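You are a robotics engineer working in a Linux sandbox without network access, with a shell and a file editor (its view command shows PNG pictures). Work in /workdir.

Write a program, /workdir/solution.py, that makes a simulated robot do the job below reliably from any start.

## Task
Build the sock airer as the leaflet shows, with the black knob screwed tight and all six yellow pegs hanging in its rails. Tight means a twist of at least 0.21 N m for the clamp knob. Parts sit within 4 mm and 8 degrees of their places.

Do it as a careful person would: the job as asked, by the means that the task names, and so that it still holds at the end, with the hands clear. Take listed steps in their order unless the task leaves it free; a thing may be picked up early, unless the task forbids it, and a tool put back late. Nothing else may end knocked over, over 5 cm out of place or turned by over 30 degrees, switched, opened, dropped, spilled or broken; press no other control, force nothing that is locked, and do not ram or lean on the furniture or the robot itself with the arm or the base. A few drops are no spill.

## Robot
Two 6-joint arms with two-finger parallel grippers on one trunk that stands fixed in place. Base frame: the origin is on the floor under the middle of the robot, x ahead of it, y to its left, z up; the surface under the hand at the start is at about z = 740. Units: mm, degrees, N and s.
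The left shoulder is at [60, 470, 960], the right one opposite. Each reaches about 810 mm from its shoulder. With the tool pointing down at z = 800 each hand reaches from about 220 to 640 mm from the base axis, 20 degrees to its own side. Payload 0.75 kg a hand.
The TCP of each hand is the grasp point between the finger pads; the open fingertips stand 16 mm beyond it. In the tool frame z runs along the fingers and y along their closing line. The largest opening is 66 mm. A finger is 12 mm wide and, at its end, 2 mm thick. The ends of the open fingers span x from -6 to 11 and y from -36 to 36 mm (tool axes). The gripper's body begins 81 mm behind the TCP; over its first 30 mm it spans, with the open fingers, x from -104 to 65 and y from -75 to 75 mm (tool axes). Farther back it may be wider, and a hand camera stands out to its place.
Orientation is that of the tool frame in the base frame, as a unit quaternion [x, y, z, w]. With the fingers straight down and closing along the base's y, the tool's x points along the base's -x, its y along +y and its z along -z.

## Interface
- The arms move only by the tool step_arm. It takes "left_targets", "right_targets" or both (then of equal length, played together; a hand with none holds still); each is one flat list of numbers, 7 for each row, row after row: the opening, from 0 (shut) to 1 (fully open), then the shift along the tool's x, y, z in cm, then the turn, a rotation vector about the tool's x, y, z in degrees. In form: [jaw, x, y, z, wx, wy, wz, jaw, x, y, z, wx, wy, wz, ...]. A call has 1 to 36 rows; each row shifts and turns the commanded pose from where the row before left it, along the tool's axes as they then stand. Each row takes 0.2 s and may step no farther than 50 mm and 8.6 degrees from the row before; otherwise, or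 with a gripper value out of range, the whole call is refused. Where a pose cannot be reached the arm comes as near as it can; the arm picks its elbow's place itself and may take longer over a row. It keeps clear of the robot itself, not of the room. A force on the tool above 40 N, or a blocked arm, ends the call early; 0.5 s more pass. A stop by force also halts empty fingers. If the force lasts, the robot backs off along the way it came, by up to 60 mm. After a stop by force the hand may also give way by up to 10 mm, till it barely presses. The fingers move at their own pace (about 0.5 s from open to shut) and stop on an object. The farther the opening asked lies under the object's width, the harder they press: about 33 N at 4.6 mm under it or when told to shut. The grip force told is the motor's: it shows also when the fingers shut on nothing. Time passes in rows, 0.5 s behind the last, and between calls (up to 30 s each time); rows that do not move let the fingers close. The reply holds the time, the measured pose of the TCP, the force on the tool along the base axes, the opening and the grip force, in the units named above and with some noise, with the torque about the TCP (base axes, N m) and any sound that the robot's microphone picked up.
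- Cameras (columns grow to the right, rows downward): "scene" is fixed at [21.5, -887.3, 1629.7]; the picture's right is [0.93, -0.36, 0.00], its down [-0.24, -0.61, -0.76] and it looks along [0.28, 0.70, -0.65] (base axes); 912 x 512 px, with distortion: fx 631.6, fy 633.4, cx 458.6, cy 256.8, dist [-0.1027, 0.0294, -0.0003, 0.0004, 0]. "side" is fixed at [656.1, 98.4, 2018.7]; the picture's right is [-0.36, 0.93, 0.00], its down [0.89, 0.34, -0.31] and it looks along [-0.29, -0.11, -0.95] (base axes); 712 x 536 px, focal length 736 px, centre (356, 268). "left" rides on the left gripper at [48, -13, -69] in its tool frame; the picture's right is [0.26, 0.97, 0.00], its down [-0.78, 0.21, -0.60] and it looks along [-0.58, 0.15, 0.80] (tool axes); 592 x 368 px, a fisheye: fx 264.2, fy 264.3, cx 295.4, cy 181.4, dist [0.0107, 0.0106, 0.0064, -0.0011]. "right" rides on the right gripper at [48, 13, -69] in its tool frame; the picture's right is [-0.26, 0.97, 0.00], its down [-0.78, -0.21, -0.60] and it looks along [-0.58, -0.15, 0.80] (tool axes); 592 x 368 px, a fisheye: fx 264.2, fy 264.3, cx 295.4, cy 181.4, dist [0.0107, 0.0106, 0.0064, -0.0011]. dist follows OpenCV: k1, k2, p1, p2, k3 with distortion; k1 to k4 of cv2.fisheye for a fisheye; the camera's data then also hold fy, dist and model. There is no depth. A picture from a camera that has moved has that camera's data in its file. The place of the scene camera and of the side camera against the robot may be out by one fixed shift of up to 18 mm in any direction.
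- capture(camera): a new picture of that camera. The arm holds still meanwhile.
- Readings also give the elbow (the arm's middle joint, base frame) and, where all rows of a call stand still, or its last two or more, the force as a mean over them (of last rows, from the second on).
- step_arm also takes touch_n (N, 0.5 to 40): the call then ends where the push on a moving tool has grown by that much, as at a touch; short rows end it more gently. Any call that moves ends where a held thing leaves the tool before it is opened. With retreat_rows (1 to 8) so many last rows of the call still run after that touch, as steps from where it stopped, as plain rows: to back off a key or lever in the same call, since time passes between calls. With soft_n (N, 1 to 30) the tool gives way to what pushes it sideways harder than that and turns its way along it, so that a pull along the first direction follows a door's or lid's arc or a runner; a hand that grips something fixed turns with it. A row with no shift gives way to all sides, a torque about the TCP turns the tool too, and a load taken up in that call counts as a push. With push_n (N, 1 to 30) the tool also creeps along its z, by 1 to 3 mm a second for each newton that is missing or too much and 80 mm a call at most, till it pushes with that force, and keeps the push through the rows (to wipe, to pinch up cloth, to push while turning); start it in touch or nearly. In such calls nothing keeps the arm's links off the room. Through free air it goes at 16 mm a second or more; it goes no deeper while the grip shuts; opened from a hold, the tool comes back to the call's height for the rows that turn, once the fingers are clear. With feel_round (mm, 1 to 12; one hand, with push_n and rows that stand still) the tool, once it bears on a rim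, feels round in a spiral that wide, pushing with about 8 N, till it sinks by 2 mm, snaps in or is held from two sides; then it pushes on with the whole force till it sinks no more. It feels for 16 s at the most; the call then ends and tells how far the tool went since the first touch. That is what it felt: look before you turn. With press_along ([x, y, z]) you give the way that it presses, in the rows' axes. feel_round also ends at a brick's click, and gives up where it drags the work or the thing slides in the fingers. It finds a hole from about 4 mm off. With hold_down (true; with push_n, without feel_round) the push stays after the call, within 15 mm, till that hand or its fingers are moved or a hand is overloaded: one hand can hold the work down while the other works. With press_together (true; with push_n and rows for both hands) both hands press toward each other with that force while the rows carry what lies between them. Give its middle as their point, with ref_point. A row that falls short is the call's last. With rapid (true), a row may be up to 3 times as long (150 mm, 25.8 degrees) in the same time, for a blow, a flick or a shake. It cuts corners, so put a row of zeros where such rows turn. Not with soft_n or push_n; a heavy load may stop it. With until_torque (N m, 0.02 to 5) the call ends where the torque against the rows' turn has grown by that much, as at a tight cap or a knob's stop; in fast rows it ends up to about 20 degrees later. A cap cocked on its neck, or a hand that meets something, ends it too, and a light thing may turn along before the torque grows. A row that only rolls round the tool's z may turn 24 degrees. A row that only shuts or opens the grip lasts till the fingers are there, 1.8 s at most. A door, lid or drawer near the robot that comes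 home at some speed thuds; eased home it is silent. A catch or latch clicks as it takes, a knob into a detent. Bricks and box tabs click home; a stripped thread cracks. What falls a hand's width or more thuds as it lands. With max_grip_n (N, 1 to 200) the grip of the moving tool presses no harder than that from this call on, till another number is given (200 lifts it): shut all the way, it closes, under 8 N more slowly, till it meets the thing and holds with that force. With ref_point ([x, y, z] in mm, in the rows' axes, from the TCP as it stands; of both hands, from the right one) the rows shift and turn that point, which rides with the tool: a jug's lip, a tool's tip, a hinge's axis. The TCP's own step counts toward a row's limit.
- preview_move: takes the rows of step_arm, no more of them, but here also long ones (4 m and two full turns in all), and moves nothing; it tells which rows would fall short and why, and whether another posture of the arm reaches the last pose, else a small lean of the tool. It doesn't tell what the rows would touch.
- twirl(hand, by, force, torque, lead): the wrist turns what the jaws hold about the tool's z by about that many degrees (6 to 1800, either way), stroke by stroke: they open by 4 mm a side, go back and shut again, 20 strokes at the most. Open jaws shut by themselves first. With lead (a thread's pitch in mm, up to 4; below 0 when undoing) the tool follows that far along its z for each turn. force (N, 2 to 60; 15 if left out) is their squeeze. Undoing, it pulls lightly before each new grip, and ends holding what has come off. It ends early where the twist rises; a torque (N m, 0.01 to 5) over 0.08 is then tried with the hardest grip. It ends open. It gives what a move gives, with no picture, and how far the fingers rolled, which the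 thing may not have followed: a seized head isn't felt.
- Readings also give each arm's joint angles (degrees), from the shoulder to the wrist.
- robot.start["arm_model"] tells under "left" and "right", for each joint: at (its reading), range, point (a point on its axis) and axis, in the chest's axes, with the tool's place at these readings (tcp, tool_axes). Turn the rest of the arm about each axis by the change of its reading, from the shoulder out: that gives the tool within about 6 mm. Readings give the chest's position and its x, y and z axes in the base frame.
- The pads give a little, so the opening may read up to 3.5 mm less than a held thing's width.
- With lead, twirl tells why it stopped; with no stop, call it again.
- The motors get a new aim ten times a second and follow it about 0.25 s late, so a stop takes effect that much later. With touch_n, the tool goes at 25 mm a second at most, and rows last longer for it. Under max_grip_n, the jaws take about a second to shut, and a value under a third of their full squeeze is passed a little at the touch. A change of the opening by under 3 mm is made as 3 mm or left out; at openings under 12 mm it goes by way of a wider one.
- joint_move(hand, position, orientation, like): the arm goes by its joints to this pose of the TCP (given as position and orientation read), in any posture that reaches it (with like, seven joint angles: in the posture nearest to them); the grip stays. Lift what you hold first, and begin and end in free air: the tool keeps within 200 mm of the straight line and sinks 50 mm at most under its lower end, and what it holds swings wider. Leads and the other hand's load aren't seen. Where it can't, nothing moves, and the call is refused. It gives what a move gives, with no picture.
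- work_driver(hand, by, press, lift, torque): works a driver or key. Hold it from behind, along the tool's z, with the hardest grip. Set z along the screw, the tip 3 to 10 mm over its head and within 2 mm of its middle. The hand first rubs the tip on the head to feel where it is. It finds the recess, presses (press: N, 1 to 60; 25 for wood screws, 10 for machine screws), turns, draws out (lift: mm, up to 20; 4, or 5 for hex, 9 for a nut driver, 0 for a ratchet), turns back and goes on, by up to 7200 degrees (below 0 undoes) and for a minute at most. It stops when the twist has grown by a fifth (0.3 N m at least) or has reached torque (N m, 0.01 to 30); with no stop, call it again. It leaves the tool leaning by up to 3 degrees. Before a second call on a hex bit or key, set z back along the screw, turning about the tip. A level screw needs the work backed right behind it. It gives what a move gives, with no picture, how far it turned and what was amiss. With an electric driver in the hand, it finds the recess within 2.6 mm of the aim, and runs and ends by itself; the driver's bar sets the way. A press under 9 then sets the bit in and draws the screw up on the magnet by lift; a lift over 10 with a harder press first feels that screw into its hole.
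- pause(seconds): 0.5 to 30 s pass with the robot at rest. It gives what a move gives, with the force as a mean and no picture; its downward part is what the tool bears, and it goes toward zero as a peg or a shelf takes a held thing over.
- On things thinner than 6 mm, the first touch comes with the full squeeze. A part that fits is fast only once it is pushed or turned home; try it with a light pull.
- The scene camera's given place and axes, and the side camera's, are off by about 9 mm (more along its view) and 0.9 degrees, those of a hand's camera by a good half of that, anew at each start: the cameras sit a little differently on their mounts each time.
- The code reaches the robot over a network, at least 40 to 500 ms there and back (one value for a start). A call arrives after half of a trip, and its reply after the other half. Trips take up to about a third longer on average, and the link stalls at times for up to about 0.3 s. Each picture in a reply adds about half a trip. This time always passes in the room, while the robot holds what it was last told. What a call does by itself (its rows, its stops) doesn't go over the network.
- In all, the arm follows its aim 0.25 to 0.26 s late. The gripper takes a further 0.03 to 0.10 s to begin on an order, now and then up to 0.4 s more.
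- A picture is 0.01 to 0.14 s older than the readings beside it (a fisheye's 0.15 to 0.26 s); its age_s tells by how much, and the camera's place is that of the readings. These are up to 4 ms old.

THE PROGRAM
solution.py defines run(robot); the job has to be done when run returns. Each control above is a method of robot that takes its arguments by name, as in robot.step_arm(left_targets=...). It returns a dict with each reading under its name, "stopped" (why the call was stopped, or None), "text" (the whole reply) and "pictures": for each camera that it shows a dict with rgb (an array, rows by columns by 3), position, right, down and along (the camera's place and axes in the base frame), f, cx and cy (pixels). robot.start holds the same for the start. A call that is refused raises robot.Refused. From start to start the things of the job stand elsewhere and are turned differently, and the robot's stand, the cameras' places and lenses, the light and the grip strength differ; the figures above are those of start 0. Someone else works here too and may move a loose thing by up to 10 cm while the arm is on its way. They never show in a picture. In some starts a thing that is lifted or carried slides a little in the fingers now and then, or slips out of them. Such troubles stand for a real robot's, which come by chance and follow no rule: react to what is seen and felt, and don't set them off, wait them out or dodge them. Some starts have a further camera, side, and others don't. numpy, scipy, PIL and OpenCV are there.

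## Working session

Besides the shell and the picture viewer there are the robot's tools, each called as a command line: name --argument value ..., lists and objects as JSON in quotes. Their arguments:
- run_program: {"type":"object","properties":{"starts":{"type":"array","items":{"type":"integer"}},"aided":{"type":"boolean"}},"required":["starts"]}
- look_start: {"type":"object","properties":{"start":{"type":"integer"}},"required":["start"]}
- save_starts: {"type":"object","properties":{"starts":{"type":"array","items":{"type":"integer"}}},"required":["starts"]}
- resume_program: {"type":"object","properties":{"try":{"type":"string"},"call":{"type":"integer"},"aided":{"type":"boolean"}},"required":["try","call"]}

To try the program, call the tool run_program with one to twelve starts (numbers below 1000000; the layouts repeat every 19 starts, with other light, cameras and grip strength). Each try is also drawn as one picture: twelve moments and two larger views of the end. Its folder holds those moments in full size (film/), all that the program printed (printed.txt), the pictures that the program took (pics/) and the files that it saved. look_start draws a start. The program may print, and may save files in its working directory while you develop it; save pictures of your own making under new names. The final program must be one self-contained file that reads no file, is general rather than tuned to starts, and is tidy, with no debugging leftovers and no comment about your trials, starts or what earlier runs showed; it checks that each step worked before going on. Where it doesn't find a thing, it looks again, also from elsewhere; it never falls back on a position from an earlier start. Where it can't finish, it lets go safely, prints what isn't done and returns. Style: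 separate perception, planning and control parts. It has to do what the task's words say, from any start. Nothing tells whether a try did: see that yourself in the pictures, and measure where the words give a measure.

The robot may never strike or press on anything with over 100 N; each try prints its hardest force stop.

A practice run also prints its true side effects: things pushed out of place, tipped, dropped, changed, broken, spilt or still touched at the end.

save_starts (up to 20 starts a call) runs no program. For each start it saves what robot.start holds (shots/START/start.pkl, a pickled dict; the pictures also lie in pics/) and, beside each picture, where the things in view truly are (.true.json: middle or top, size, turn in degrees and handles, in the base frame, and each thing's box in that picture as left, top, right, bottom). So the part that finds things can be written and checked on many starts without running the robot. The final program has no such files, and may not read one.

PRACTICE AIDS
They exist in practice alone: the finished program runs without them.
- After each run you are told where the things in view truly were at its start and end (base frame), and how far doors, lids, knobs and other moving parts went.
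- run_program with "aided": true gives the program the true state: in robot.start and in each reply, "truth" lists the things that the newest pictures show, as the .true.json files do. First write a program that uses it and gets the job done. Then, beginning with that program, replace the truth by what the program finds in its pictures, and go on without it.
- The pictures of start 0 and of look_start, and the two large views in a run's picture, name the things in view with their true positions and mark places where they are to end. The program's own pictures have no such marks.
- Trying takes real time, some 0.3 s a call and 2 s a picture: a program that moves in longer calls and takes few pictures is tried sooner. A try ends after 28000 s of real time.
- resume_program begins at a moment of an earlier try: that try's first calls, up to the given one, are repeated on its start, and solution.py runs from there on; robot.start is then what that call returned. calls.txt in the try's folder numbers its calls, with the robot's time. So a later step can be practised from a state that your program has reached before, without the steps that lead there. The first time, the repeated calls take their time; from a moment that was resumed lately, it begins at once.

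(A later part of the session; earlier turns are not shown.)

View /tmp/a.png

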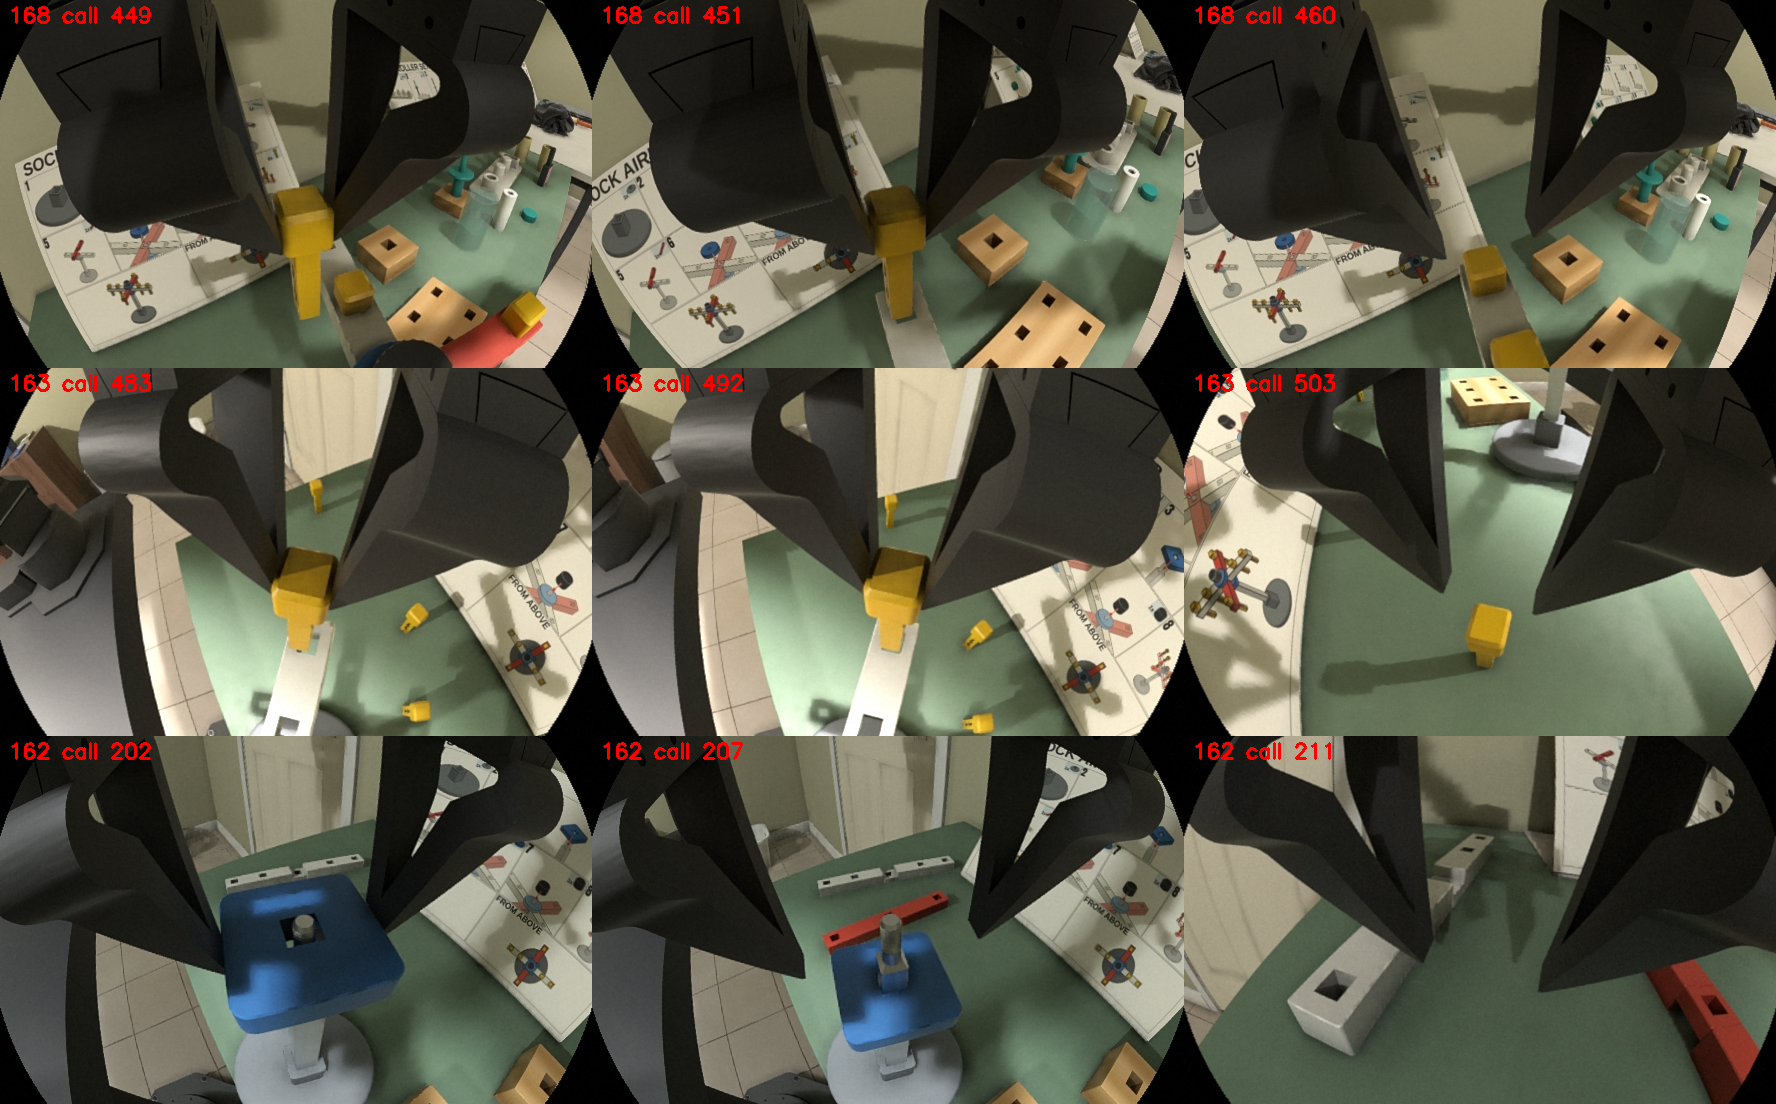

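View /workdir/runs/049_start168/film.png

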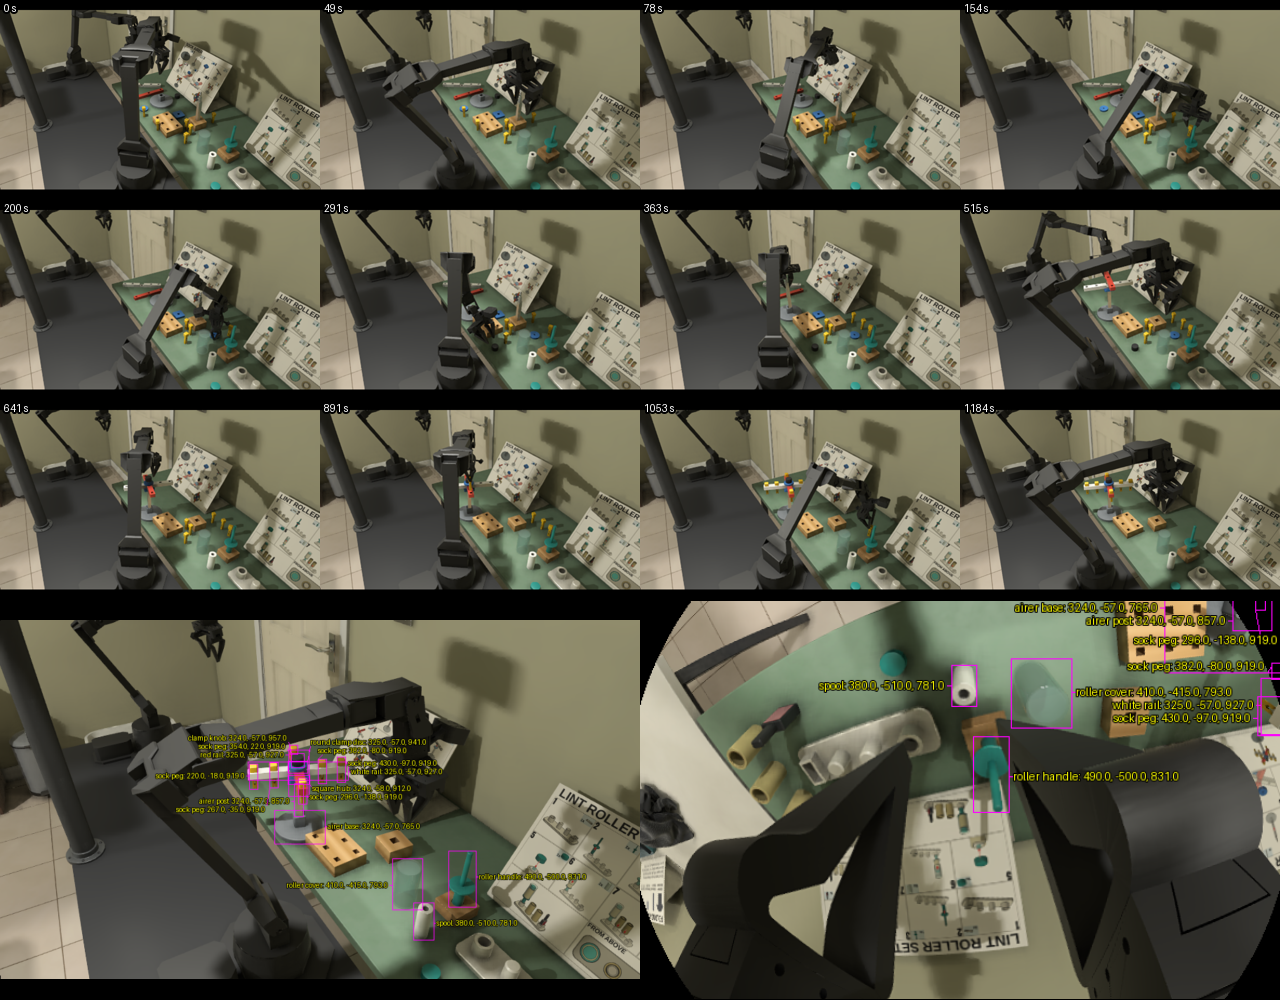

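```bash
cd /workdir; cmp solution.py runs/049_start170/solution.py && echo "identical to the tested file"; python -m py_compile solution.py && echo compiles; grep -cE "TRACE|CHECK\(|open\(|pickle|truth" solution.py; cat runs/049_start1*/printed.txt | sort | uniq -c; tail -6 solution.py
```

```text
identical to the tested file
compiles
0
     10 The airer is built.
      1 Trouble: the peg does not go in
      1 Trouble: the peg is not in its seat
      1 Trouble: the white rail is not where it was

def run(robot):
    job = Job(robot)
    job.build()
    job.clear_hands()
    print("Not done: " + ", ".join(job.undone()) if job.undone() else "The airer is built.")
```

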